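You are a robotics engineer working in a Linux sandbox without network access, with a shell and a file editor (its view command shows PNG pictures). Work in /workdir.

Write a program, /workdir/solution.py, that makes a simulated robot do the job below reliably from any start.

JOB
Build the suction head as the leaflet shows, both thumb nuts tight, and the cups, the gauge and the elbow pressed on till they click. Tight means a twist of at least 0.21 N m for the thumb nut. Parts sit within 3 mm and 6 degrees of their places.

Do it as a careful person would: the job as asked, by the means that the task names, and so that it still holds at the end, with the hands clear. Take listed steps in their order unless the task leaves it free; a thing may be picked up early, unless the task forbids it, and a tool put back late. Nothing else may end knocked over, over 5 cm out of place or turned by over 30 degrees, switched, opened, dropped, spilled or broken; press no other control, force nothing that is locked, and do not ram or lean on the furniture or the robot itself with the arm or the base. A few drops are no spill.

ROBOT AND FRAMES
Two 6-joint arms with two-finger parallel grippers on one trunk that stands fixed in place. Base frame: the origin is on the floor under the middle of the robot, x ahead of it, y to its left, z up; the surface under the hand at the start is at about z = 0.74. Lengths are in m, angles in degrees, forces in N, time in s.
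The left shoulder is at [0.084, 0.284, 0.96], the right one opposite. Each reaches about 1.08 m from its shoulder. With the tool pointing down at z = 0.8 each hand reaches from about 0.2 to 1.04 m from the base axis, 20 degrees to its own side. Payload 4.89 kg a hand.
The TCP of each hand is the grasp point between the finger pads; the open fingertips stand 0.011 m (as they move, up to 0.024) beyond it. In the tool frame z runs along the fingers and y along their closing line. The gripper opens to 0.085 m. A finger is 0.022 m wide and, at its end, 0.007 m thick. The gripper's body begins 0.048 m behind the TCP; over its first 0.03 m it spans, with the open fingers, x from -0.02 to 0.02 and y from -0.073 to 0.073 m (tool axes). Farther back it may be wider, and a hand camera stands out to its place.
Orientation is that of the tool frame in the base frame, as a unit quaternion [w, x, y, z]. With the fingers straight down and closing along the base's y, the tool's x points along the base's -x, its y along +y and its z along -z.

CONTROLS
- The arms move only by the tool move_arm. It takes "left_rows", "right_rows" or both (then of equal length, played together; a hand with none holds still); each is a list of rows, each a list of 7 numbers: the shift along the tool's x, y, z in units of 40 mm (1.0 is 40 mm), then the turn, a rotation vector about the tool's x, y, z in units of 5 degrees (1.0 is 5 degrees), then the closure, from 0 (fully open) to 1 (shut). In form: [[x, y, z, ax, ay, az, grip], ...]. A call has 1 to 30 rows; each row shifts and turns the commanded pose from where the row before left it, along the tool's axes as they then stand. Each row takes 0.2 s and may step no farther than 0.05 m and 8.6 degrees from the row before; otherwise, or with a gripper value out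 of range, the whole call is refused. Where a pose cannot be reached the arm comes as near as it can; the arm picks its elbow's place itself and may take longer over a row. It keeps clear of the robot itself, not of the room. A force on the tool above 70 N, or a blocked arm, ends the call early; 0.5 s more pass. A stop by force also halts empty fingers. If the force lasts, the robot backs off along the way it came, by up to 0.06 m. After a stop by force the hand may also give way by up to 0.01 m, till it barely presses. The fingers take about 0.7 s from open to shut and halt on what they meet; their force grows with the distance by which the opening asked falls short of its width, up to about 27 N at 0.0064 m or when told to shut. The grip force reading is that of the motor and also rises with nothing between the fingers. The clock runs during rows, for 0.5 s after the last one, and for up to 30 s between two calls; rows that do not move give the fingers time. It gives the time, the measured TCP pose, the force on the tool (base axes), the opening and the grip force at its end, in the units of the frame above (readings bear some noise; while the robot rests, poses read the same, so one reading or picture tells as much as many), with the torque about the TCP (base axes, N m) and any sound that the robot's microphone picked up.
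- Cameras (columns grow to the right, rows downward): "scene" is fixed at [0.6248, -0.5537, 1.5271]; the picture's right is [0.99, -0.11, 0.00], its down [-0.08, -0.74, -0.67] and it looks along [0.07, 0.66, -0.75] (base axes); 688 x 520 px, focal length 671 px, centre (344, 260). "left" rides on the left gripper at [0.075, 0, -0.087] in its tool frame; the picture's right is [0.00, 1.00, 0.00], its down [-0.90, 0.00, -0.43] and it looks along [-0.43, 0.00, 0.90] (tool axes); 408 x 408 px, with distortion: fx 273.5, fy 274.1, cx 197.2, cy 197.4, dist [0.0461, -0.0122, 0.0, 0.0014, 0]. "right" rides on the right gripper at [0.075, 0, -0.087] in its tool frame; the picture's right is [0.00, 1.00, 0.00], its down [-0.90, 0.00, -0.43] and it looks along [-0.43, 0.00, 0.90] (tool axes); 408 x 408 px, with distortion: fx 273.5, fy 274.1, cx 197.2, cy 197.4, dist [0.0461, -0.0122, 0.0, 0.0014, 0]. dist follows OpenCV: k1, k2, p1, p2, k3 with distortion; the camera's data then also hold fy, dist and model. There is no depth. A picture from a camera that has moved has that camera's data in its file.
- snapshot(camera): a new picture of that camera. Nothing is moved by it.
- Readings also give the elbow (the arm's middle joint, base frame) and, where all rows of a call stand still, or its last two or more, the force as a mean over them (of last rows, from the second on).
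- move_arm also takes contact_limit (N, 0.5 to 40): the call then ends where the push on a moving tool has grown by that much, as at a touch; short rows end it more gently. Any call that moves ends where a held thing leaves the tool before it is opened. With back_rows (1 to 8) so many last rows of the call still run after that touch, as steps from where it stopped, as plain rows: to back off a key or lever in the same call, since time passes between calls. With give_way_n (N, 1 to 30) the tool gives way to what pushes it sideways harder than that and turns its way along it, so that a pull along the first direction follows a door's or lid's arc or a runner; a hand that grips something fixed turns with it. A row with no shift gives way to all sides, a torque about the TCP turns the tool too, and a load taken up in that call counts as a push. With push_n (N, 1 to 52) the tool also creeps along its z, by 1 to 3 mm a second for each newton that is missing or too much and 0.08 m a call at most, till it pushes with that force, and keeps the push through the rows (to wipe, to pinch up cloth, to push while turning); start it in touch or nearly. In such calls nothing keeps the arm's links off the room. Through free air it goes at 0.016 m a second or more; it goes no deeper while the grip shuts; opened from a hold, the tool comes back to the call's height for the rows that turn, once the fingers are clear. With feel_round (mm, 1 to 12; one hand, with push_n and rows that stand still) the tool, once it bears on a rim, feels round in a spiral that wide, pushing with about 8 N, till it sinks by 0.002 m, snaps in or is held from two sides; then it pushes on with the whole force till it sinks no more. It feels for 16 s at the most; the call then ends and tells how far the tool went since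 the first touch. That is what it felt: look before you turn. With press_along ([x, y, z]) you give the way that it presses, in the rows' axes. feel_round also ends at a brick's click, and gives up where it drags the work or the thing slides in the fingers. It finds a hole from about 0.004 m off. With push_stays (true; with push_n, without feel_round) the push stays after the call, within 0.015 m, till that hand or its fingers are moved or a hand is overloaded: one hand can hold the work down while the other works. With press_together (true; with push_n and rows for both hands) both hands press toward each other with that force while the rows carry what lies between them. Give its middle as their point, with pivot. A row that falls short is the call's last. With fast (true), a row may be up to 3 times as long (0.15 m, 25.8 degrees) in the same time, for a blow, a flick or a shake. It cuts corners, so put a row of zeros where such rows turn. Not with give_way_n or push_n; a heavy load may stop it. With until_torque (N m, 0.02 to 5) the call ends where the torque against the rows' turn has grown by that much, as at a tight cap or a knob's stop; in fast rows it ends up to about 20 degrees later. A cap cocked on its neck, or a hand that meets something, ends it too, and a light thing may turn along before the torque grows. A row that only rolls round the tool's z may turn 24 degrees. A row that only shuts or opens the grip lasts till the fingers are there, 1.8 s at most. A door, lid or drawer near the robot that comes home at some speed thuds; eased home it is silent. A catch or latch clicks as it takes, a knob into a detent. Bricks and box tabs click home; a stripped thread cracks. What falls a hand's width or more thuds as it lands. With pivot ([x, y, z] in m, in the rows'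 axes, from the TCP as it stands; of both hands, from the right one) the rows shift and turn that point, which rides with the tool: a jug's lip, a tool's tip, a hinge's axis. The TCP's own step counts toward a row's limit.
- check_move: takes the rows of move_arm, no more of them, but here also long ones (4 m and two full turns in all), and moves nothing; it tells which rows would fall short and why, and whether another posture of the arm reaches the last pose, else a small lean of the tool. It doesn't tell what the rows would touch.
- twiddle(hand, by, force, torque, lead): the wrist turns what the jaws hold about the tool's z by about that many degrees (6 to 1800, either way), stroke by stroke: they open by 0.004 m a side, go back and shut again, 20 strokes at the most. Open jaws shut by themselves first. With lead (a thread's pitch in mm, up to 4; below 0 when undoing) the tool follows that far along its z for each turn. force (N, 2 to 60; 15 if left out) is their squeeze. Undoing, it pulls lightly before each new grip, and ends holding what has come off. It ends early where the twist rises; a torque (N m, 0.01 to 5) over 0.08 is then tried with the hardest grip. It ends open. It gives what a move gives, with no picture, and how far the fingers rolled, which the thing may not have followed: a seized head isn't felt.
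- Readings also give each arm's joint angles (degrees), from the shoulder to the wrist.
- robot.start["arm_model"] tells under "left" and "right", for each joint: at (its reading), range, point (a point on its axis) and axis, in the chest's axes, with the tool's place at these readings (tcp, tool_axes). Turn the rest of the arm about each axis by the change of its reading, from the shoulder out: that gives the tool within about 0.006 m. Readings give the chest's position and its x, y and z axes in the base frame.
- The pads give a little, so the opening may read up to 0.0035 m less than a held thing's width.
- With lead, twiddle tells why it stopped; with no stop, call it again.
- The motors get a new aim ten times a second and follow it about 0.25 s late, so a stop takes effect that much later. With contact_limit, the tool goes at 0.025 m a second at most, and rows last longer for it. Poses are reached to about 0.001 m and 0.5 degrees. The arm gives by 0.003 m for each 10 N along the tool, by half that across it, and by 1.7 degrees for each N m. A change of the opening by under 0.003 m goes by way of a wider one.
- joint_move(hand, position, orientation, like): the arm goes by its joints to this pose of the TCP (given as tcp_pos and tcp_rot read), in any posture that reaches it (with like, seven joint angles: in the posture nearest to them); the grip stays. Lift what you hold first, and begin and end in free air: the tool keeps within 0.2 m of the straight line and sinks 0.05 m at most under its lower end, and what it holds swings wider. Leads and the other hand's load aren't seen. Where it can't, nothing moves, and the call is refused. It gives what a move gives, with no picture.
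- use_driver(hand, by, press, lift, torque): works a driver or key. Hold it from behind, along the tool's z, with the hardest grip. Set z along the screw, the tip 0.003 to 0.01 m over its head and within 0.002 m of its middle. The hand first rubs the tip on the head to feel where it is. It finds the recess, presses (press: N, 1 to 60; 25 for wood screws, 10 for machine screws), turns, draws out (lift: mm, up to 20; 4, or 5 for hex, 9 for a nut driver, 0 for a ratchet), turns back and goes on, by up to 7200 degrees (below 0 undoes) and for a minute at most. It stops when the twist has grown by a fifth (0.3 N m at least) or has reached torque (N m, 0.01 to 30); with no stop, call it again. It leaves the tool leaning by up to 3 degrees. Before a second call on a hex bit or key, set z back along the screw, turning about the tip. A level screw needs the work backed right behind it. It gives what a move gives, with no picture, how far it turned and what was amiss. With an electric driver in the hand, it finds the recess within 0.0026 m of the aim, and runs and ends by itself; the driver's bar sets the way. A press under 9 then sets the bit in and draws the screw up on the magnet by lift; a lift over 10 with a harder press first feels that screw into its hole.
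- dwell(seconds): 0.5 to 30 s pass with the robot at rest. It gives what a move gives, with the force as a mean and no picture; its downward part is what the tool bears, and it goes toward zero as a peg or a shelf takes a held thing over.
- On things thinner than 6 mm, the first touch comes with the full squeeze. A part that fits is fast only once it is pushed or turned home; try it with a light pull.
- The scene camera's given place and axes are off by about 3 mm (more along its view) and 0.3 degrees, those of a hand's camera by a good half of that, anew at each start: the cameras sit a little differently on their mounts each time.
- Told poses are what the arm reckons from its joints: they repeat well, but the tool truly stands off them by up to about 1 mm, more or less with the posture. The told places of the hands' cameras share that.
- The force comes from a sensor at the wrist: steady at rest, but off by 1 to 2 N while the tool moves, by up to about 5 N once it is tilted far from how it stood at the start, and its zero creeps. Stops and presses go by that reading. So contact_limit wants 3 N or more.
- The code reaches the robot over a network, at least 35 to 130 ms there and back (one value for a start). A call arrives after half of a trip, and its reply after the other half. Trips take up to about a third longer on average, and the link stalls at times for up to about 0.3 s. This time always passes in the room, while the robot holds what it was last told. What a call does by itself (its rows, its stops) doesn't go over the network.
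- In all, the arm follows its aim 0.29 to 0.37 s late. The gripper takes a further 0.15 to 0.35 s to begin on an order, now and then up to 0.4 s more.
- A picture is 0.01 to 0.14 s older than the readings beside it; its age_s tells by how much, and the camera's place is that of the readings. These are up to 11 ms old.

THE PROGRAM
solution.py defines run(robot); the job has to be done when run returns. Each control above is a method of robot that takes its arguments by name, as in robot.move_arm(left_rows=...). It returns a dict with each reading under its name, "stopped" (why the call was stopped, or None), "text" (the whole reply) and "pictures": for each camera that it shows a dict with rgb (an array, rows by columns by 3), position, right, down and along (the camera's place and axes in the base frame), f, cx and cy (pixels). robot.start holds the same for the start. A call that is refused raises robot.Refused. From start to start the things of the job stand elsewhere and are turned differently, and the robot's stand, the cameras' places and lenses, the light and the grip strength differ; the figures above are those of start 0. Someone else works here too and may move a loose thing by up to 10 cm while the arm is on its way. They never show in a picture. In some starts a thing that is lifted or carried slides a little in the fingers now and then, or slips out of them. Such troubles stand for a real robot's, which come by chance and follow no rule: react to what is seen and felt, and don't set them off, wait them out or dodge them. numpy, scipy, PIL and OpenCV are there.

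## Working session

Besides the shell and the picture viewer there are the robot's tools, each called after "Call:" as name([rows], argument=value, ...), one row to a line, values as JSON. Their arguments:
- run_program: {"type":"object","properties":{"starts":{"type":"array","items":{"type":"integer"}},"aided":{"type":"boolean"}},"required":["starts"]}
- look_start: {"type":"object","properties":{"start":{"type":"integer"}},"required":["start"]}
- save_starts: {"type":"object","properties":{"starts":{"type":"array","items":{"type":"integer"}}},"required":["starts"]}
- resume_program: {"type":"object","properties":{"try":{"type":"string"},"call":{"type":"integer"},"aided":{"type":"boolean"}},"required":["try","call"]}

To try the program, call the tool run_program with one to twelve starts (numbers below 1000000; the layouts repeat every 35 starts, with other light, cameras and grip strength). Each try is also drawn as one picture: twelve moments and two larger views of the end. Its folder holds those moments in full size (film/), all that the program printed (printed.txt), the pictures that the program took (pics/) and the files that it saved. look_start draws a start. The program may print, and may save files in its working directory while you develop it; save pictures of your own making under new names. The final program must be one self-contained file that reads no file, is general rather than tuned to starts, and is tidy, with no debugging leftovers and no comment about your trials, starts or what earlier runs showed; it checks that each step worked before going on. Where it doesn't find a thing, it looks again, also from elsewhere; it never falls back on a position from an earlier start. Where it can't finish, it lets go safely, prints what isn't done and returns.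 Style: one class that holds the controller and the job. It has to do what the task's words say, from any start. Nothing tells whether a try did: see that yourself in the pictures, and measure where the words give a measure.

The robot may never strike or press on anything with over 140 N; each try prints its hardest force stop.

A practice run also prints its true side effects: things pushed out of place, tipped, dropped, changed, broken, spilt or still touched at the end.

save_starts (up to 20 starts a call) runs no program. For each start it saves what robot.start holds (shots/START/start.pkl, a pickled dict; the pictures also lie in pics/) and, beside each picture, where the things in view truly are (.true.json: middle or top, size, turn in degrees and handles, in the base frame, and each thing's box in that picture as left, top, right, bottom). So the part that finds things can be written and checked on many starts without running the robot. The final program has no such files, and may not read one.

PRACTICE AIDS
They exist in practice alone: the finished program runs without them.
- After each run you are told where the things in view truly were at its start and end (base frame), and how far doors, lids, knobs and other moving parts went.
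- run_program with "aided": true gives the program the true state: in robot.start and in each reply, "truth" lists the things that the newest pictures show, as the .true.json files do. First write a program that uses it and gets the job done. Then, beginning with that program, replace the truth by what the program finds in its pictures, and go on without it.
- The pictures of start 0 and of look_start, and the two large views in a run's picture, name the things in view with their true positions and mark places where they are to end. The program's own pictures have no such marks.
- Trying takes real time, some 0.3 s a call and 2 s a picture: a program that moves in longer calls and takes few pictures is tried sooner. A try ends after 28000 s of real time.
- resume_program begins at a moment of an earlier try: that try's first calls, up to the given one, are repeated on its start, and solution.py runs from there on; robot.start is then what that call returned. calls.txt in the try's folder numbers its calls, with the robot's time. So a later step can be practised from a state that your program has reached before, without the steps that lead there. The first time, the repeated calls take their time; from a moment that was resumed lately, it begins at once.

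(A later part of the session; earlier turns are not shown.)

```bash
cd /workdir; sed -n '/STEP 8/,/TROUBLE/p' runs/012_start30/log.txt | cut -c1-170 | head -50
```

```text
[183 t284 r214] == STEP 8 bar
[187 t288 r216]  examine bar v60 bar(1.00 [0.8358 0.0007 0.7565] tilt0) 0.72
[187 t288 r217]  move right cost 0.11 lean 0->0 open 0.038 to seat
[191 t294 r220]   hold v60 d [-0.01  0.24 -0.  ] [0.1 0.  0.2] sup 0.64 gap 24.0
[194 t297 r222]   hold v61 d [-0.   0.  -0.2] [-0.  -0.  -0.1] sup 0.65 gap 24.0
[194 t297 r222]   refit v61 manifold [0.01 0.03] -0.01 sup 0.89
[196 t299 r223]   lined [-0.03  0.08 36.89] [-0.17  0.09 -0.01]
[197 t304 r226]   lowered [ 0.4   0.01 -0.41] [-0.6, 0.8, 1.5] 
[201 t308 r228]   refit v62 manifold [-0.    0.19] 0.01 sup 0.80
[201 t308 r228]  SEATED bar 0.84 [ 0.5  0.1 -0.3]
[201 t308 r228] == STEP 9 nut
[205 t312 r232]  examine v65 right nut(0.53 [ 0.855  -0.3413  0.7475] tilt0) [ 0.3 -0.1  0. ] new: []
[205 t312 r232]  move right cost 0.01 lean 0->0 open 0.041 to seat
[209 t319 r235]   hold v65 d [0.08 0.3  0.  ] [-0.  0. -0.] sup 0.55 gap 28.4
[212 t324 r239]   hold v66 d [0.   0.05 0.05] [ 0. -0.  0.] sup 0.54 gap 28.4
[212 t324 r239]   refit v66 manifold [0.01 0.15] 0.12 sup 0.91
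[214 t326 r240]   lined [-0.07  0.07 17.15] [0.07 0.13 0.21]
[215 t328 r242]   lowered [ 0.12 -0.39  6.45] [3.1, 1.5, -1.8] stop
[218 t331 r244]   refit v67 manifold [ 0.35 -0.31] -0.15 sup 0.61
[222 t339 r252]    play {'fast': True, 'until_torque': 0.1} went [-0.2 -0.2 -1.1] F [-2.9, -3.2, -0.3] M 0.02  []
[225 t344 r254]   refit v68 manifold [ 0.01 -0.12] 0.03 sup 0.60
[229 t351 r262]    play {'fast': True, 'until_torque': 0.1} went [ 0.   0.1 -1. ] F [2.4, -2.6, 0.1] M 0.01  []
[232 t357 r265]   refit v69 manifold [-0.25  0.08] 0.02 sup 0.62
[236 t364 r272]    play {'fast': True, 'until_torque': 0.1} went [-0.2  0.2 -1.2] F [-0.6, -4.7, -0.2] M 0.02  []
[239 t370 r275]   refit v70 manifold [0.24 0.62] 0.05 sup 0.60
[243 t377 r282]    play {'fast': True, 'until_torque': 0.1} went [ 0.4 -0.7 -1.2] F [-1.2, -2.2, -0.3] M 0.01  []
[246 t383 r285]   refit v71 manifold [ 0.09 -0.44] -0.06 sup 0.61
[250 t390 r293]    play {'fast': True, 'until_torque': 0.1} went [ 0.   0.  -1.3] F [-1.4, -3.5, -0.1] M 0.01  []
[253 t395 r296]   refit v72 manifold [-0.35  0.01] 0.02 sup 0.64
[257 t399 r299]    play {'fast': True, 'until_torque': 0.1} went [-0.1  0.1 -0.2] F [0.4, 0.0, -0.5] M 0.02  []
[260 t402 r301]   refit v73 manifold [0.02 0.33] -0.14 sup 0.63
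[265 t418 r325]    play {'fast': False, 'until_torque': 0.1} went [ 0.1 -0.2 -1.4] F [-0.2, -0.7, -3.2] M -0.04  []
[268 t424 r329]   refit v74 manifold [-0.04 -0.28] 0.14 sup 0.63
[273 t435 r342]    play {'fast': False, 'until_torque': 0.1} went [ 1.3 -0.1 -0.5] F [0.1, -1.2, 0.3] M -0.1 stopped in row 5 (right hand): the torque grew by the amount 
[274 t436 r343]    play {'until_torque': 0.1} went [ 0.   0.  -0.1] F [0.2, -0.6, -0.6] M -0.06  []
[275 t437 r344]    play {'until_torque': 0.3} went [0. 0. 0.] F [1.0, -0.3, 0.2] M 0.14  []
[276 t438 r345]    play {'until_torque': 0.1} went [0. 0. 0.] F [0.7, -0.8, -0.1] M 0.05  []
[277 t439 r346]    play {'until_torque': 0.3} went [0. 0. 0.] F [-0.6, -0.1, 0.0] M 0.18  []
[278 t440 r348]    play {'until_torque': 0.1} went [0. 0. 0.] F [-0.1, 0.0, -0.4] M 0.08  []
[279 t442 r349]    play {'until_torque': 0.3} went [0. 0. 0.] F [1.9, 0.8, -0.6] M 0.19  []
[280 t442 r350]    play {'until_torque': 0.1} went [0. 0. 0.] F [0.2, 1.0, 0.4] M 0.11  []
[281 t444 r351]    play {'until_torque': 0.3} went [0. 0. 0.] F [-0.7, -0.1, -0.1] M 0.18  []
[282 t445 r353]    play {'until_torque': 0.1} went [0. 0. 0.] F [-1.4, -1.7, 0.3] M 0.08  []
[283 t446 r354]    play {'until_torque': 0.3} went [ 0.  -0.1  0. ] F [1.0, 1.1, 0.0] M 0.24  []
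[284 t447 r355]    play {'until_torque': 0.1} went [0. 0. 0.] F [-0.9, -0.6, 0.7] M 0.12  []
[285 t448 r357]    play {'until_torque': 0.3} went [0. 0. 0.] F [-0.2, -2.3, 0.7] M 0.26  []
[286 t449 r358]    play {'until_torque': 0.1} went [0. 0. 0.] F [1.1, 1.4, 0.2] M 0.1  []
[287 t450 r359]    play {'until_torque': 0.3} went [0. 0. 0.] F [1.9, -0.5, 0.3] M 0.29  []
[288 t451 r361]    play {'until_torque': 0.1} went [0. 0. 0.] F [1.1, -1.1, 0.0] M 0.16  []
[289 t452 r362]    play {'until_torque': 0.3} went [0. 0. 0.] F [1.3, -1.2, 0.0] M 0.32  []
```

```bash
cd /workdir && wc -l src/*.py dev/*.py && cat src/10_geometry.py
```

```text
   219 src/10_geometry.py
   191 src/20_vision.py
   251 src/30_finding.py
   107 src/40_arms.py
   127 src/50_grasps.py
   576 src/60_job.py
    48 dev/base.py
    24 dev/cam.py
    87 dev/debug.py
    22 dev/e1.py
    30 dev/e2.py
    49 dev/e3.py
    81 dev/e4.py
    90 dev/e5.py
    19 dev/e6.py
     9 dev/ed.py
    16 dev/grid.py
    52 dev/lib.py
    13 dev/mk.py
    15 dev/mont.py
     8 dev/show.py
    16 dev/t1.py
    19 dev/t2.py
    10 dev/t3.py
    32 dev/t4.py
     7 dev/t5.py
    15 dev/x1.py
  2133 total
"""Builds the suction head of the leaflet with two arms and their cameras.

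Every thing is known by its shape. It is found by colour, and its pose is then measured by
fitting the edges of that shape to pictures. A pose is a pair (position, rotation matrix).
"""
import itertools
from functools import lru_cache
from types import SimpleNamespace as Record

import cv2
import numpy as np
from scipy.spatial import ConvexHull, cKDTree
from scipy.spatial.transform import Rotation

MM = 0.001
X, Y, Z = EYE = np.eye(3)
FINGERS_DOWN = np.diag([-1.0, 1.0, -1.0])
TABLE = 0.740


# ---------------------------------------------------------------- poses

def first(pair):
    return pair[0]


def unit(v):
    return v / np.maximum(np.linalg.norm(v, axis=-1, keepdims=True), 1e-12)


def length(v):
    return np.linalg.norm(v, axis=-1)


def turn(axis, degrees):
    return cv2.Rodrigues(unit(np.asarray(axis, float)) * np.radians(degrees))[0]


def turn_vector(rotation):
    return Rotation.from_matrix(rotation).as_rotvec(degrees=True)


def angle(a, b):
    return np.degrees(np.arccos(np.clip(unit(a) @ unit(b), -1, 1)))


def heading(v):
    return np.degrees(np.arctan2(v[1], v[0]))


def wrap(degrees):
    return (degrees + 180) % 360 - 180


def turn_onto(a, b):
    """The least rotation that takes the direction a to b."""
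    axis = np.cross(a, b)
    return turn(axis if length(axis) > 1e-9 else np.cross(a, X + 0.3 * Y), angle(a, b))


def chain(a, b):
    return a[0] + a[1] @ b[0], a[1] @ b[1]


def inverse(pose):
    return -pose[1].T @ pose[0], pose[1].T


def carry(pose, points):
    return np.asarray(points) @ pose[1].T + pose[0]


def shifted(pose, by):
    return pose[0] + by, pose[1]


# ---------------------------------------------------------------- shapes (sizes in mm)

def ring(radius, z, at=(0, 0), sides=32):
    a = np.arange(sides) * 2 * np.pi / sides
    return np.c_[at[0] + radius * np.cos(a), at[1] + radius * np.sin(a), np.full(sides, z)]


def cone(r0, z0, r1, z1, at=(0, 0), sides=32):
    return np.r_[ring(r0, z0, at, sides), ring(r1, z1, at, sides)]


def rod(radius, z0, z1, at=(0, 0), sides=32):
    return cone(radius, z0, radius, z1, at, sides)


def block(xs, ys, zs):
    return np.array(list(itertools.product(xs, ys, zs)), float)


def bore(radius, z, at=(0, 0), facing=1):
    return ring(radius, z, at, 20), facing * Z


def shape(bodies, bores=(), spacing=1.5):
    """A union of convex bodies, with points along each line that can show as an edge."""
    edges, planes, cloud = [], [], []
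    for corners in bodies:
        hull = ConvexHull(corners)
        planes.append(np.unique(hull.equations.round(6), axis=0) * [1, 1, 1, MM])
        for face, (ids, others) in enumerate(zip(hull.simplices, hull.neighbors)):
            for k, other in enumerate(others):
                n1, n2 = hull.equations[[face, other], :3]
                if other > face and n1 @ n2 < 0.9999:
                    a, b = corners[np.delete(ids, k)]
                    count = max(1, round(length(b - a) / spacing))
                    edges += [(a + (b - a) * (i + 0.5) / count, unit(b - a), n1, n2)
                              for i in range(count)]
            a, b, c = corners[ids]
            count = int(max(length(b - a), length(c - a)) / 3) + 1
            i, j = np.triu_indices(count + 1)
            cloud.append(a + (np.outer(i, b - a) + np.outer(count - j, c - a)) / count)
    for points, normal in bores:
        along = unit(np.roll(points, -1, 0) - np.roll(points, 1, 0))
        edges += [(p, t, normal, normal) for p, t in zip(points, along)]
    points, along, n1, n2 = np.array(edges).transpose(1, 0, 2)
    cloud = np.concatenate(cloud)
    cloud = cloud[np.argsort(-length(cloud - cloud.mean(0)))]
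    cloud = cloud[np.unique((cloud / (2 * spacing + 1)).round(), axis=0, return_index=True)[1]]
    corners = np.concatenate(bodies) * MM
    return Record(bodies=[b * MM for b in bodies], planes=planes, cloud=cloud * MM, corners=corners,
                  middle=(corners.min(0) + corners.max(0)) / 2, points=points * MM, along=along,
                  n1=n1, n2=n2, crease=~np.isclose((n1 * n2).sum(1), 0.95, atol=0.0499))


STEM_HOLES = [(x, 22) for x in (-66, -22, 22, 66)]
POSTS = [(-116, 22), (116, 22)]
GAUGE_PORT, AIR_PORT = (-44, -22), (44, -22)
RACK_HOLES = [(x, y) for x in (-60, 0) for y in (-30, 30)]
SPARE_HOLES = [(65, -30), (65, 30)]
PEGS = [(x, y) for x in (-72, -24, 24, 72) for y in (2, 52)] + [(-40, -53), (40, -53)]

SHAPES = {
    "manifold": shape([block((-132, 132), (-42, 42), (0, 20))]
                      + [rod(6.5, 20, 49.5, at) for at in POSTS]
                      + [rod(4, 49.5, 69, at) for at in POSTS],
                      [bore(5.2, 20, at) for at in STEM_HOLES]
                      + [bore(4.15, 20, at) for at in (GAUGE_PORT, AIR_PORT)], 3),
    "rack": shape([block((-95, 95), (-60, 60), (0, 18))],
                  [bore(4.5, 18, at) for at in SPARE_HOLES]
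                  + [bore(5.5, 18, at) for at in RACK_HOLES], 3),
    "plate": shape([block((-98, 98), (-81, 81), (0, 8))] + [rod(2, 8, 12, at) for at in PEGS], [], 3),
    "rest": shape([block((x - 6, x + 6), ys, (0, top)) for x in (-79, 79)
                   for ys, top in (((-20, 20), 14), ((13, 26), 22))]),
    "leaflet": shape([np.r_[block((-212, 212), (0, 160), (0, 3)), block((-212, 212), [135], [267])]], [], 5),
    "bar": shape([block((-128, 128), (-12, 12), (0, 6))],
                 [bore(4.5, 6, (x, 0)) for x, _ in STEM_HOLES + POSTS], 2.5),
    "stem": shape([np.r_[ring(4, 0), rod(5, 1, 12)], rod(8, 12, 18), rod(4, 18, 63),
                   np.r_[rod(3, 63, 73), ring(2, 74)]], [bore(1.3, 74)]),
    "sleeve": shape([rod(8, 0, 24)], [bore(4.4, 24), bore(4.4, 0, facing=-1)]),
    "nut": shape([rod(8, 0, 4), rod(13.7, 4, 15)], [bore(4.2, 15), bore(4.8, 0, facing=-1)]),
    "cup": shape([rod(7, 0, 9), cone(7, 9, 12.3, 12.5), cone(12.3, 12.5, 8.5, 16.8),
                  cone(8.5, 16.8, 14.1, 23.9)], [bore(4.4, 0, facing=-1)]),
    "gauge": shape([rod(4, 0.5, 12), rod(6.5, 12, 22),
                    np.r_[rod(20, 22.5, 38.7), ring(19.85, 39.2), ring(19.55, 39.6), ring(19, 40)]],
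                   [bore(1.7, 40)]),
    "elbow": shape([rod(4, 0.5, 12), rod(7, 12, 17, sides=6), block((-7, 7), (-7, 7), (17, 35)),
                    rod(6.2, 7, 18.5, (26.5, 0))[:, ::-1], rod(6.5, 18.5, 21.3, (26.5, 0))[:, ::-1]]),
}

# tilts: how it can lie. The rest are mm above its foot: where it is thickest, the band on which
# the fingers bear, how low a fingertip should and may come, and how far it slides to its seat.
PARTS = {kind: Record(tilts=tilts, thickest=thickest, band=band, tip=tip, lowest=lowest, slide=slide,
                      spigot=kind in ("stem", "gauge", "elbow"))
         for kind, tilts, thickest, band, tip, lowest, slide in [
             ("stem", (0, 95), 15, (40, 63), 45, 30, 12),
             ("sleeve", (0, 90), 12, (0, 24), 8, 2, 56),
             ("bar", (0,), 3, (0, 6), -4, -12, 32),
             ("nut", (0, 22, 45, 90, 145, 180), 9, (4, 15), 4.5, 2, 13),
             ("cup", (0, 68, 99, 180), 15, (20, 24), 9, 4, 10),
             ("gauge", (0, 54, 90, 180), 31, (23, 39), 22, 15, 12),
             ("elbow", (0, 48, -90, 180), 25, (20, 33), 19, 14.5, 12)]}

# The leaflet, step by step: each part and its pose in the manifold's frame.
LEAFLET = [(kind, (np.array([x, y, z]) * MM, turn(Z, yaw)))
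           for kind, places, z, yaw in [
               ("stem", STEM_HOLES, 8, 0), ("sleeve", STEM_HOLES, 26, 0), ("bar", [(0, 22)], 50, 0),
               ("nut", POSTS, 56, 0), ("cup", STEM_HOLES, 72, 0), ("gauge", [GAUGE_PORT], 8, 0),
               ("elbow", [AIR_PORT], 8, -90)]
           for x, y in places]
CLICKING = ("cup", "gauge", "elbow")


def thing_at(kind, pose):
    return Record(kind=kind, model=SHAPES[kind], pose=pose, seat=None, merit=1)


def middle_of(thing):
    return carry(thing.pose, thing.model.middle)


def fingertip(gap):
    """How far the fingertips stand beyond the TCP at this opening."""
    return np.sqrt(0.0572 ** 2 - (gap / 2 - 0.0055) ** 2) - 0.0330


def hand_blocks(gap):
    """Fingers, links, body, camera and wrist as boxes in the tool frame: (low, high) in mm."""
    half, tip = gap / 2 / MM, fingertip(gap) / MM
    side = [((-11, half, tip - 38), (11, half + 7.5, tip)),
            ((-8, half + 7, tip - 38), (8, half + 14, tip - 6)),
            ((-14, half, tip - 58), (14, half + 32, tip - 37)),
            ((-20, half, -95), (20, (half + 100) / 2, -46)),
            ((-20, 0, -95), (20, 72, -62))]
    both = [box for a, b in side for box in ((a, b), ((a[0], -b[1], a[2]), (b[0], -a[1], b[2])))]
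    middle = [((-31, -40, -100), (31, 40, -68)), ((-40, -40, -300), (40, 40, -93)),
              ((-57, -20, -120), (-30, 20, -78)), ((38, -18, -125), (97, 18, -82))]
    return np.array(both + middle, float)


@lru_cache(maxsize=None)
def hand_shape(gap_mm):
    return shape([block(*zip(*b)) for b in hand_blocks(gap_mm * MM)[:10]], spacing=20)
```

```bash
cd /workdir && cat src/60_job.py | head -420
```

```text
# ---------------------------------------------------------------- the controller and the job

AHEAD, UNDER_CAMERA = (0, 0, 0.075), (0.075, 0, 0.095)
PITCH, TIGHT = 1.25 * MM, 0.28


class SuctionHeadBuilder:
    """Works with one hand at a time. A step that goes wrong raises RuntimeError and is redone."""

    def __init__(self, robot):
        self.robot, self.reading = robot, robot.start
        self.closure, self.mounts = dict.fromkeys(SIDES, 0.0), {}
        for hand in SIDES:
            view = make_view(robot.start["pictures"][hand])
            self.mounts[hand] = chain(inverse(self.tool(hand)), (view.eye, view.axes))
        self.hand, self.held, self.clicked = "left", None, False
        self.things, self.table = [], None
        self.surveys, self.outdated, self.failures = 0, True, 0

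    # ------------------------------------------------------------ moving

    def tool(self, hand=None):
        hand = hand or self.hand
        return (np.array(self.reading[hand + "_tcp_pos"], float),
                Rotation.from_quat(np.roll(self.reading[hand + "_tcp_rot"], -1)).as_matrix())

    def roll(self, hand=None):
        return posture(hand or self.hand, self.tool(hand)).roll

    def gap(self, hand=None):
        return self.reading[(hand or self.hand) + "_finger_gap"]

    def load(self):
        return carry(self.held.hold, self.held.model.corners) if self.held else None

    def rows_along(self, hand, poses):
        return [[*map(float, a[1].T @ (b[0] - a[0]) / 0.04), *map(float, turn_vector(a[1].T @ b[1]) / 5),
                 self.closure[hand]] for a, b in zip([self.tool(hand)] + poses, poses)]

    def play(self, rows, **options):
        """Runs rows, given by hand. Tells whether the stop that the options ask for came."""
        for start in range(0, len(rows[self.hand]), 30):
            self.reading = self.robot.move_arm(
                **{hand + "_rows": own[start:start + 30] for hand, own in rows.items()}, **options)
            self.clicked |= any(line.startswith("heard") and ("snap" in line or "click" in line)
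                                for line in self.reading["text"].splitlines())
            if self.held and self.gap() < self.held.width / 2:
                kind, self.held, self.outdated = self.held.kind, None, True
                raise RuntimeError(f"the {kind} slipped out of the fingers")
            if self.reading["stopped"]:
                if not options:
                    raise RuntimeError(self.reading["stopped"])
                return True
        return False

    def follow(self, poses, **options):
        return self.play({self.hand: self.rows_along(self.hand, poses)}, **options)

    def stand(self, rows, **options):
        return self.follow([self.tool()] * rows, **options)

    def shift(self, by, step=0.02, **options):
        """Moves in a straight line by whole millimetres, which are the steps that the arm takes."""
        by, count = np.round(by, 3), int(length(by) / step) + 1
        return self.follow([shifted(self.tool(), by * (k + 1) / count) for k in range(count)], **options)

    def set_opening(self, gap):
        self.closure[self.hand] = float(np.clip(1 - gap / WIDE_OPEN, 0, 1))

    def travel(self, goal):
        """Goes up no higher than needed, across, and straight down to the pose."""
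        hand, start, points = self.hand, self.tool(), obstacle_points(self.things)
        gap = WIDE_OPEN * (1 - self.closure[hand]) or self.gap()
        for level in np.arange(min(start[0][2], goal[0][2]), 1.25, 0.02):
            a, b = (in_reach(hand, shifted(end, max(0, level - end[0][2]) * Z)) for end in (start, goal))
            if all(clearance(hand, pose, gap, points, self.load()) > 12 * MM
                   for pose in [a] + way_between(hand, a, b, 0.5)[::-1]):
                break
        else:
            raise RuntimeError("there is no free way for the hand")
        legs = [way_between(hand, *leg) + [leg[1]] for leg in ((start, a), (a, b), (b, goal))
                if leg[0] is a or length(leg[1][0] - leg[0][0]) > 1e-4]
        self.follow(sum(legs, []))
        for last in (False, True):
            miss = chain(inverse(self.tool()), goal)
            if length(miss[0]) < 2.5 * MM and length(turn_vector(miss[1])) < 1.2:
                return
            if last or length(miss[0]) > 0.03:
                raise RuntimeError("the hand did not get to its pose")
            self.follow(way_between(hand, self.tool(), goal))

    def rise(self, by):
        self.follow(way_between(self.hand, self.tool(), in_reach(self.hand, shifted(self.tool(), by * Z)), 0.4))

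    def use(self, hand):
        """Takes the other hand out of the way, unless it is there already."""
        for other in SIDES.keys() - {hand}:
            aside = tool_pose(other, np.array([0.36, 0.52 * SIDES[other], 1.0]), -Z, 0)
            if length(self.tool(other)[0] - aside[0]) > 0.02:
                self.hand = other
                self.travel(aside)
        self.hand = hand or self.hand

    # ------------------------------------------------------------ looking

    def picture(self, hand=None):
        hand = hand or self.hand
        view = make_view(self.robot.snapshot(camera=hand)["pictures"][hand])
        view.hand, view.tool, view.colours = hand, self.tool(hand), colours(view)
        view.eye, view.axes = chain(view.tool, self.mounts[hand])
        return knowing(view, [Record(kind="hand", model=hand_shape(round(self.gap(hand) / MM)), pose=view.tool)])

    def past_load(self, view):
        """The view with what its own hand holds drawn in."""
        if self.held and view.hand == self.hand:
            return knowing(view, [Record(kind="load", model=self.held.model, pose=chain(view.tool, self.held.hold))])
        return view

    def look_at(self, point, spot=AHEAD, roll=None):
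        """Takes a picture with the point at about this spot of the tool frame."""
        if not self.held:
            self.set_opening(WIDE_OPEN)
        pose = viewpoint(self.hand, point, spot, self.roll() if roll is None else roll,
                         self.gap() if self.held else WIDE_OPEN, obstacle_points(self.things), self.load())
        if pose is None:
            raise RuntimeError("there is no place to look from")
        self.travel(pose)
        return self.past_load(self.picture())

    def the(self, kind):
        return next((thing for thing in self.things if thing.kind == kind), None)

    def all_but(self, *left_out):
        return [thing for thing in self.things if not any(thing is other for other in left_out)]

    def loose(self, kind=None):
        return [thing for thing in self.things
                if thing.kind in PARTS and thing.seat is None and kind in (None, thing.kind)]

    def note(self, kind, pose):
        """Keeps the pose of a large thing, and of all that sits on the manifold."""
        if self.the(kind):
            self.the(kind).pose = pose
        else:
            self.things.append(thing_at(kind, pose))
        for thing in self.things:
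            if thing.seat:
                thing.pose = chain(self.the("manifold").pose, thing.seat)

    def sweep(self):
        """Takes pictures of the whole table with both hands, each time from other places."""
        offset = np.array([(0, 0, 0), (0.04, 0.07, 0.02), (-0.04, -0.07, 0)][self.surveys % 3])
        self.surveys += 1
        lanes = [0.1, 0.3, 0.5][::-SIDES[self.hand]][::-1]
        places = [(0.56, y, 0.99) for y in lanes] + [(0.8, y, 0.99) for y in lanes[::-1]]
        self.rise(max(0, 1.0 - self.tool()[0][2]))
        views = []
        for place in places:
            ways = {hand: way_between(hand, self.tool(hand), (offset + place + (side - 1) * 0.3 * Y, FINGERS_DOWN))
                    for hand, side in SIDES.items()}
            count = max(map(len, ways.values())) + 1
            self.play({hand: self.rows_along(hand, way + way[-1:] * (count - len(way)))
                       for hand, way in ways.items()})
            views += [self.past_load(self.picture(hand)) for hand in SIDES]
        return views

    def note_large(self, views):
        self.table = find_table(views)
        for kind in ("leaflet", "plate", "rack", "manifold"):
            pose = find_large(kind, views)
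            if pose:
                self.note(kind, pose)
            elif kind == "manifold":
                raise RuntimeError("the manifold is not to be seen")

    def calibrate(self, hand, far_views):
        """Measures how the hand's camera sits, from views of the manifold at several rolls."""
        self.use(hand)
        manifold = self.the("manifold")
        views = [self.look_at(manifold.pose[0], (0.01, 0, 0.105), roll) for roll in (-110, 0, 110)]
        pose = max(manifold.pose, (manifold.pose[0], manifold.pose[1] @ turn(Z, 180)), key=lambda option: sum(
            slide_search(manifold.model, option, [view], 12 * MM)[0] for view in views))
        views += nearest_views([view for view in far_views if view.hand == hand], pose[0], 1)
        mount, pose = fit_mount(manifold.model, pose, views)
        view = remounted(views[0], mount)
        self.mounts[hand] = chain(inverse(view.tool), (view.eye, view.axes))
        self.note("manifold", pose)

    def survey(self):
        """Finds everything anew that is not yet on the manifold."""
        views = self.sweep()
        self.note_large(views)
        if not self.the("rest"):
            for hand in ("right", "left"):
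                self.calibrate(hand, views)
            for view in views:
                view.eye, view.axes = chain(view.tool, self.mounts[view.hand])
            self.note_large(views)
        self.things = self.all_but(*self.loose())
        missing = [kind for kind, _ in LEAFLET]
        for thing in self.things + [self.held]:
            if thing and thing.kind in missing:
                missing.remove(thing.kind)
        bar = "bar" in missing and find_bar([knowing(view, self.things) for view in views])
        if bar:
            self.note("bar", bar)
            if not self.the("rest"):
                self.note("rest", shifted(bar, (TABLE - bar[0][2]) * Z))
        parts = find_parts(views, self.table, np.array([0.75, 0, 0]), 0.39, 0.72, self.things)
        for thing in sorted(parts, key=lambda thing: -thing.merit):
            if thing.kind in missing:
                missing.remove(thing.kind)
            elif thing.merit < 0.33:
                continue
            self.things.append(thing)
        self.outdated = False

    def refit(self, board, views):
        """Measures the manifold or the rack again."""
        views = [knowing(view, self.all_but(board, self.the("leaflet"))) for view in views]
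        pose = fit_pose(board.model, board.pose, views, SLIDING)
        if support(board.model, pose, views) < 0.55:
            tries = [slide_search(board.model, (board.pose[0], turn(Z, yaw) @ board.pose[1]), views, 14 * MM)
                     for yaw in range(-8, 9)]
            pose = max(pose, fit_pose(board.model, max(tries, key=first)[1], views, SLIDING),
                       key=lambda option: support(board.model, option, views))
        if support(board.model, pose, views) < 0.36:
            self.outdated = True
            raise RuntimeError(f"the {board.kind} is not where it was")
        self.note(board.kind, pose)

    def examine(self, point):
        """Looks closely from two sides at what lies round a point. Gives the part at the point."""
        views = [self.look_at(point, spot) for spot in (UNDER_CAMERA, AHEAD)]
        for board in (self.the("manifold"), self.the("rack")):
            if board and ground_height([board], point) > TABLE:
                self.refit(board, views)

        def at_point():
            near = [(length(middle_of(thing) - point), thing) for thing in self.loose() if thing.kind != "bar"]
            return [thing for distance, thing in sorted(near, key=first) if distance < 24 * MM]

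        self.things = self.all_but(*at_point())
        self.things += find_parts(views, self.table, point * [1, 1, 0], 0.05, 0.05, self.things)
        return next(iter(at_point()), None)

    def examine_bar(self):
        bar = self.the("bar")
        views = [knowing(self.look_at(middle_of(bar), np.add(spot, 0.04 * Z)), self.all_but(bar, self.the("rest")))
                 for spot in (UNDER_CAMERA, AHEAD)]
        bar.pose = settle_bar(slide_search(bar.model, bar.pose, views, 8 * MM)[1], views)
        return bar if support(bar.model, bar.pose, views) > 0.36 else None

    def measure_hold(self, view, ways, slides=(0,)):
        """Measures how the part sits between the fingers, free to differ in the given ways."""
        model, pose = self.held.model, chain(view.tool, self.held.hold)
        fits = [fit_pose(model, shifted(pose, -slide * MM * Z), [view], ways) for slide in slides]
        merit, best = max(((support(model, fit, [view]) - 5 * length(fit[0] - pose[0]), fit) for fit in fits),
                          key=first)
        if merit > 0.25:
            self.held.hold = chain(inverse(view.tool), best)

    # ------------------------------------------------------------ planning

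    @staticmethod
    def target(poses, board=None, slide=0, lean=60, care=1, seat=None, leads_on=lambda pose: True):
        return Record(poses=poses, board=board, slide=slide, lean=lean, care=care, seat=seat, leads_on=leads_on)

    def seat_target(self, kind, seat):
        manifold = self.the("manifold")
        return self.target([(0, chain(manifold.pose, (seat[0], seat[1] @ spin))) for spin in same_looking(kind)],
                           manifold, PARTS[kind].slide * MM, lean=35, care=3, seat=seat)

    def table_target(self, thing, attitudes, **more):
        spots = free_spots(obstacle_points(self.all_but(thing)), self.table)
        turned = [turn(Z, yaw) @ attitude for attitude in attitudes for yaw in range(0, 360, 20)]
        return self.target([(0.2 * k, (spot - axes @ thing.model.middle * [1, 1, 0]
                                       - (thing.model.corners @ axes[2]).min() * Z, axes))
                            for k, spot in enumerate(spots) for axes in turned], **more)

    def upright_target(self, thing):
        """Where a part can stand between two grasps: on the table, or in a free hole of the rack."""
        rack = self.the("rack")
        if not (PARTS[thing.kind].spigot and rack):
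            return self.table_target(thing, [EYE])
        holes = [carry(rack.pose, np.array([x, y, 6]) * MM) for x, y in RACK_HOLES]
        others = obstacle_points([other for other in self.loose() if other is not thing])
        return self.target([(0, (hole, turn(Z, yaw))) for hole in holes for yaw in range(0, 360, 15)
                            if length((others - hole)[:, :2]).min() > 22 * MM], rack, 12 * MM, lean=46, care=1.5)

    def lying_target(self, thing):
        """Where a part can lie on its side such that the next grasp can stand it up."""
        upright, known = self.upright_target(thing), {}

        def leads_on(pose):
            if id(pose) not in known:
                known[id(pose)] = self.grasp_for(thing, upright, pose) is not None
            return known[id(pose)]

        axis = X if thing.kind == "elbow" else Y
        return self.table_target(thing, [turn(axis, 90), turn(axis, -90)], leads_on=leads_on)

    def grasp_for(self, thing, target, pose=None):
        others, imagined = self.all_but(thing), thing_at(thing.kind, pose or thing.pose)
        corners = carry(imagined.pose, thing.model.corners)
        below = [other for other in others if middle_of(other)[2] < middle_of(imagined)[2] or other.kind != "bar"]
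        ground = min(ground_height(below, corners).max(), corners[:, 2].min() + MM)
        if not target.poses:
            return None
        return best_grasp(imagined, max(ground, TABLE), target, obstacle_points(others),
                          {hand: self.roll(hand) for hand in SIDES}, 0.4 * self.failures)

    def next_move(self, thing, seat):
        """The grasp and target that get a part to its seat or, failing that, a step nearer."""
        to_seat = self.seat_target(thing.kind, seat)
        direct, standing = self.grasp_for(thing, to_seat), tilt_of(thing.pose) < 30
        over_seat = to_seat.poses[0][1][0] + 0.09 * Z
        plain = PARTS[thing.kind].spigot or not any(
            reaches(hand, tool_pose(hand, over_seat, -Z, 0)) for hand in SIDES)
        if direct and (direct.lean < 11 or thing.kind == "bar" or (standing and (plain or self.failures > 2))):
            return direct, to_seat
        steps = [self.upright_target]
        if not standing:
            steps += [self.lying_target, lambda thing: self.table_target(
                thing, [thing.pose[1] @ spin for spin in same_looking(thing.kind)[:1]])]
        for step in steps:
            target = step(thing)
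            grasp = self.grasp_for(thing, target)
            if grasp:
                return grasp, target
        return direct, to_seat

    def hand_for(self, point):
        """The working hand if it reaches the point with ease, else the nearer one."""
        away = {hand: length((point - shoulder)[:2]) for hand, shoulder in SHOULDERS.items()}
        return self.hand if away[self.hand] < 0.9 else min(away, key=away.get)

    # ------------------------------------------------------------ handling parts

    def fetch(self, kind, seat):
        """Picks up a part of this kind. Gives the target that it is to be taken to."""
        place = carry(self.the("manifold").pose, seat[0])
        for known in sorted(self.loose(kind), key=lambda thing: length(middle_of(thing) - place)):
            self.use(self.hand_for(middle_of(known)))
            thing = self.examine_bar() if kind == "bar" else self.examine(middle_of(known))
            if thing is None:
                break
            grasp, target = self.next_move(thing, seat) if thing.kind == kind else (None, None)
            if grasp:
                self.pick(thing, grasp)
                return target
        self.outdated = True
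        raise RuntimeError(f"no {kind} is where it can be taken")

    def pick(self, thing, grasp):
        self.use(grasp.hand)
        corners = carry(thing.pose, thing.model.corners)
        above = corners[:, 2].max() - carry(grasp.pose, grasp.grip.point)[2] + 22 * MM
        self.set_opening(grasp.opening)
        self.travel(shifted(grasp.tool, above * Z))
        if self.shift(grasp.tool[0] - self.tool()[0], 4 * MM, contact_limit=7):
            if self.tool()[0][2] > grasp.tool[0][2] + 2 * MM:
                raise RuntimeError(f"the fingers met something on their way to the {thing.kind}")
        self.set_opening(0)
        self.stand(1)
        if abs(self.gap() - grasp.grip.width + MM) > 3.5 * MM:
            self.set_opening(grasp.opening)
            self.stand(1)
            raise RuntimeError(f"the fingers did not get a good hold of the {thing.kind}")
        hold = chain(inverse(self.tool()), grasp.pose)
        point, axes = carry(hold, grasp.grip.point) * [1, 0, 1], hold[1]
        if thing.kind in ("elbow", "bar"):
            axes = turn_onto(axes @ grasp.grip.axes[:, 1], Y) @ axes
        else:
            axes = turn_onto(axes[:, 2], axes[:, 2] * [1, 0, 1]) @ axes
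        self.things = self.all_but(thing)
        self.held = Record(kind=thing.kind, model=thing.model, width=grasp.grip.width,
                           hold=(point - axes @ grasp.grip.point, axes))
        turns = [Z, grasp.pose[1][:, 0]] if thing.kind == "bar" else []
        self.measure_hold(knowing(self.picture(), self.things), freedoms([X, Y], turns))
        self.shift(22 * MM * Z, 6 * MM)

    def held_pose(self):
        return chain(self.tool(), self.held.hold)

    def release(self):
        """Opens the fingers a little and lifts them clear. Gives the part as it was left."""
        thing, width, self.held = thing_at(self.held.kind, self.held_pose()), self.held.width, None
        self.things.append(thing)
        self.set_opening(width + 8 * MM)
        self.stand(1)
        top = carry(thing.pose, thing.model.corners)[:, 2].max()
        self.rise(top + 35 * MM - self.tool()[0][2])
        return thing

    def lower(self, goal, step=2 * MM, limit=5):
        """Lowers the part to just under the goal, or till it touches. Gives its height over it."""
        self.shift(goal[0] - MM * Z - self.held_pose()[0], step, contact_limit=limit)
        return self.held_pose()[0][2] - goal[0][2]

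    def line_up(self, board, place, height):
        """Brings the part over a place on a board, by a picture that shows them both."""
        def tool_at(above):
            return chain(shifted(chain(board.pose, place), above * Z), inverse(self.held.hold))

        self.travel(tool_at(height + 16 * MM))
        view = self.picture()
        self.measure_hold(view, freedoms([Z, view.tool[1][:, 1]], [Z] * (self.held.kind == "bar")), (0, 5, 10))
        self.refit(board, [self.past_load(view)])
        aim, tool = tool_at(height + 9 * MM), self.tool()
        half_degrees = np.round(2 * turn_vector(aim[1] @ tool[1].T))
        aim = aim[0], turn(half_degrees, length(half_degrees) / 2) @ tool[1]
        self.follow(way_between(self.hand, tool, aim))
        self.shift(chain(board.pose, place)[0] + (height + 4 * MM) * Z - self.held_pose()[0])

    def insert(self, board, place, slide):
        """Slides the part into or onto its place, feeling for the way in if it lands on the rim."""
        self.line_up(board, place, slide)
```

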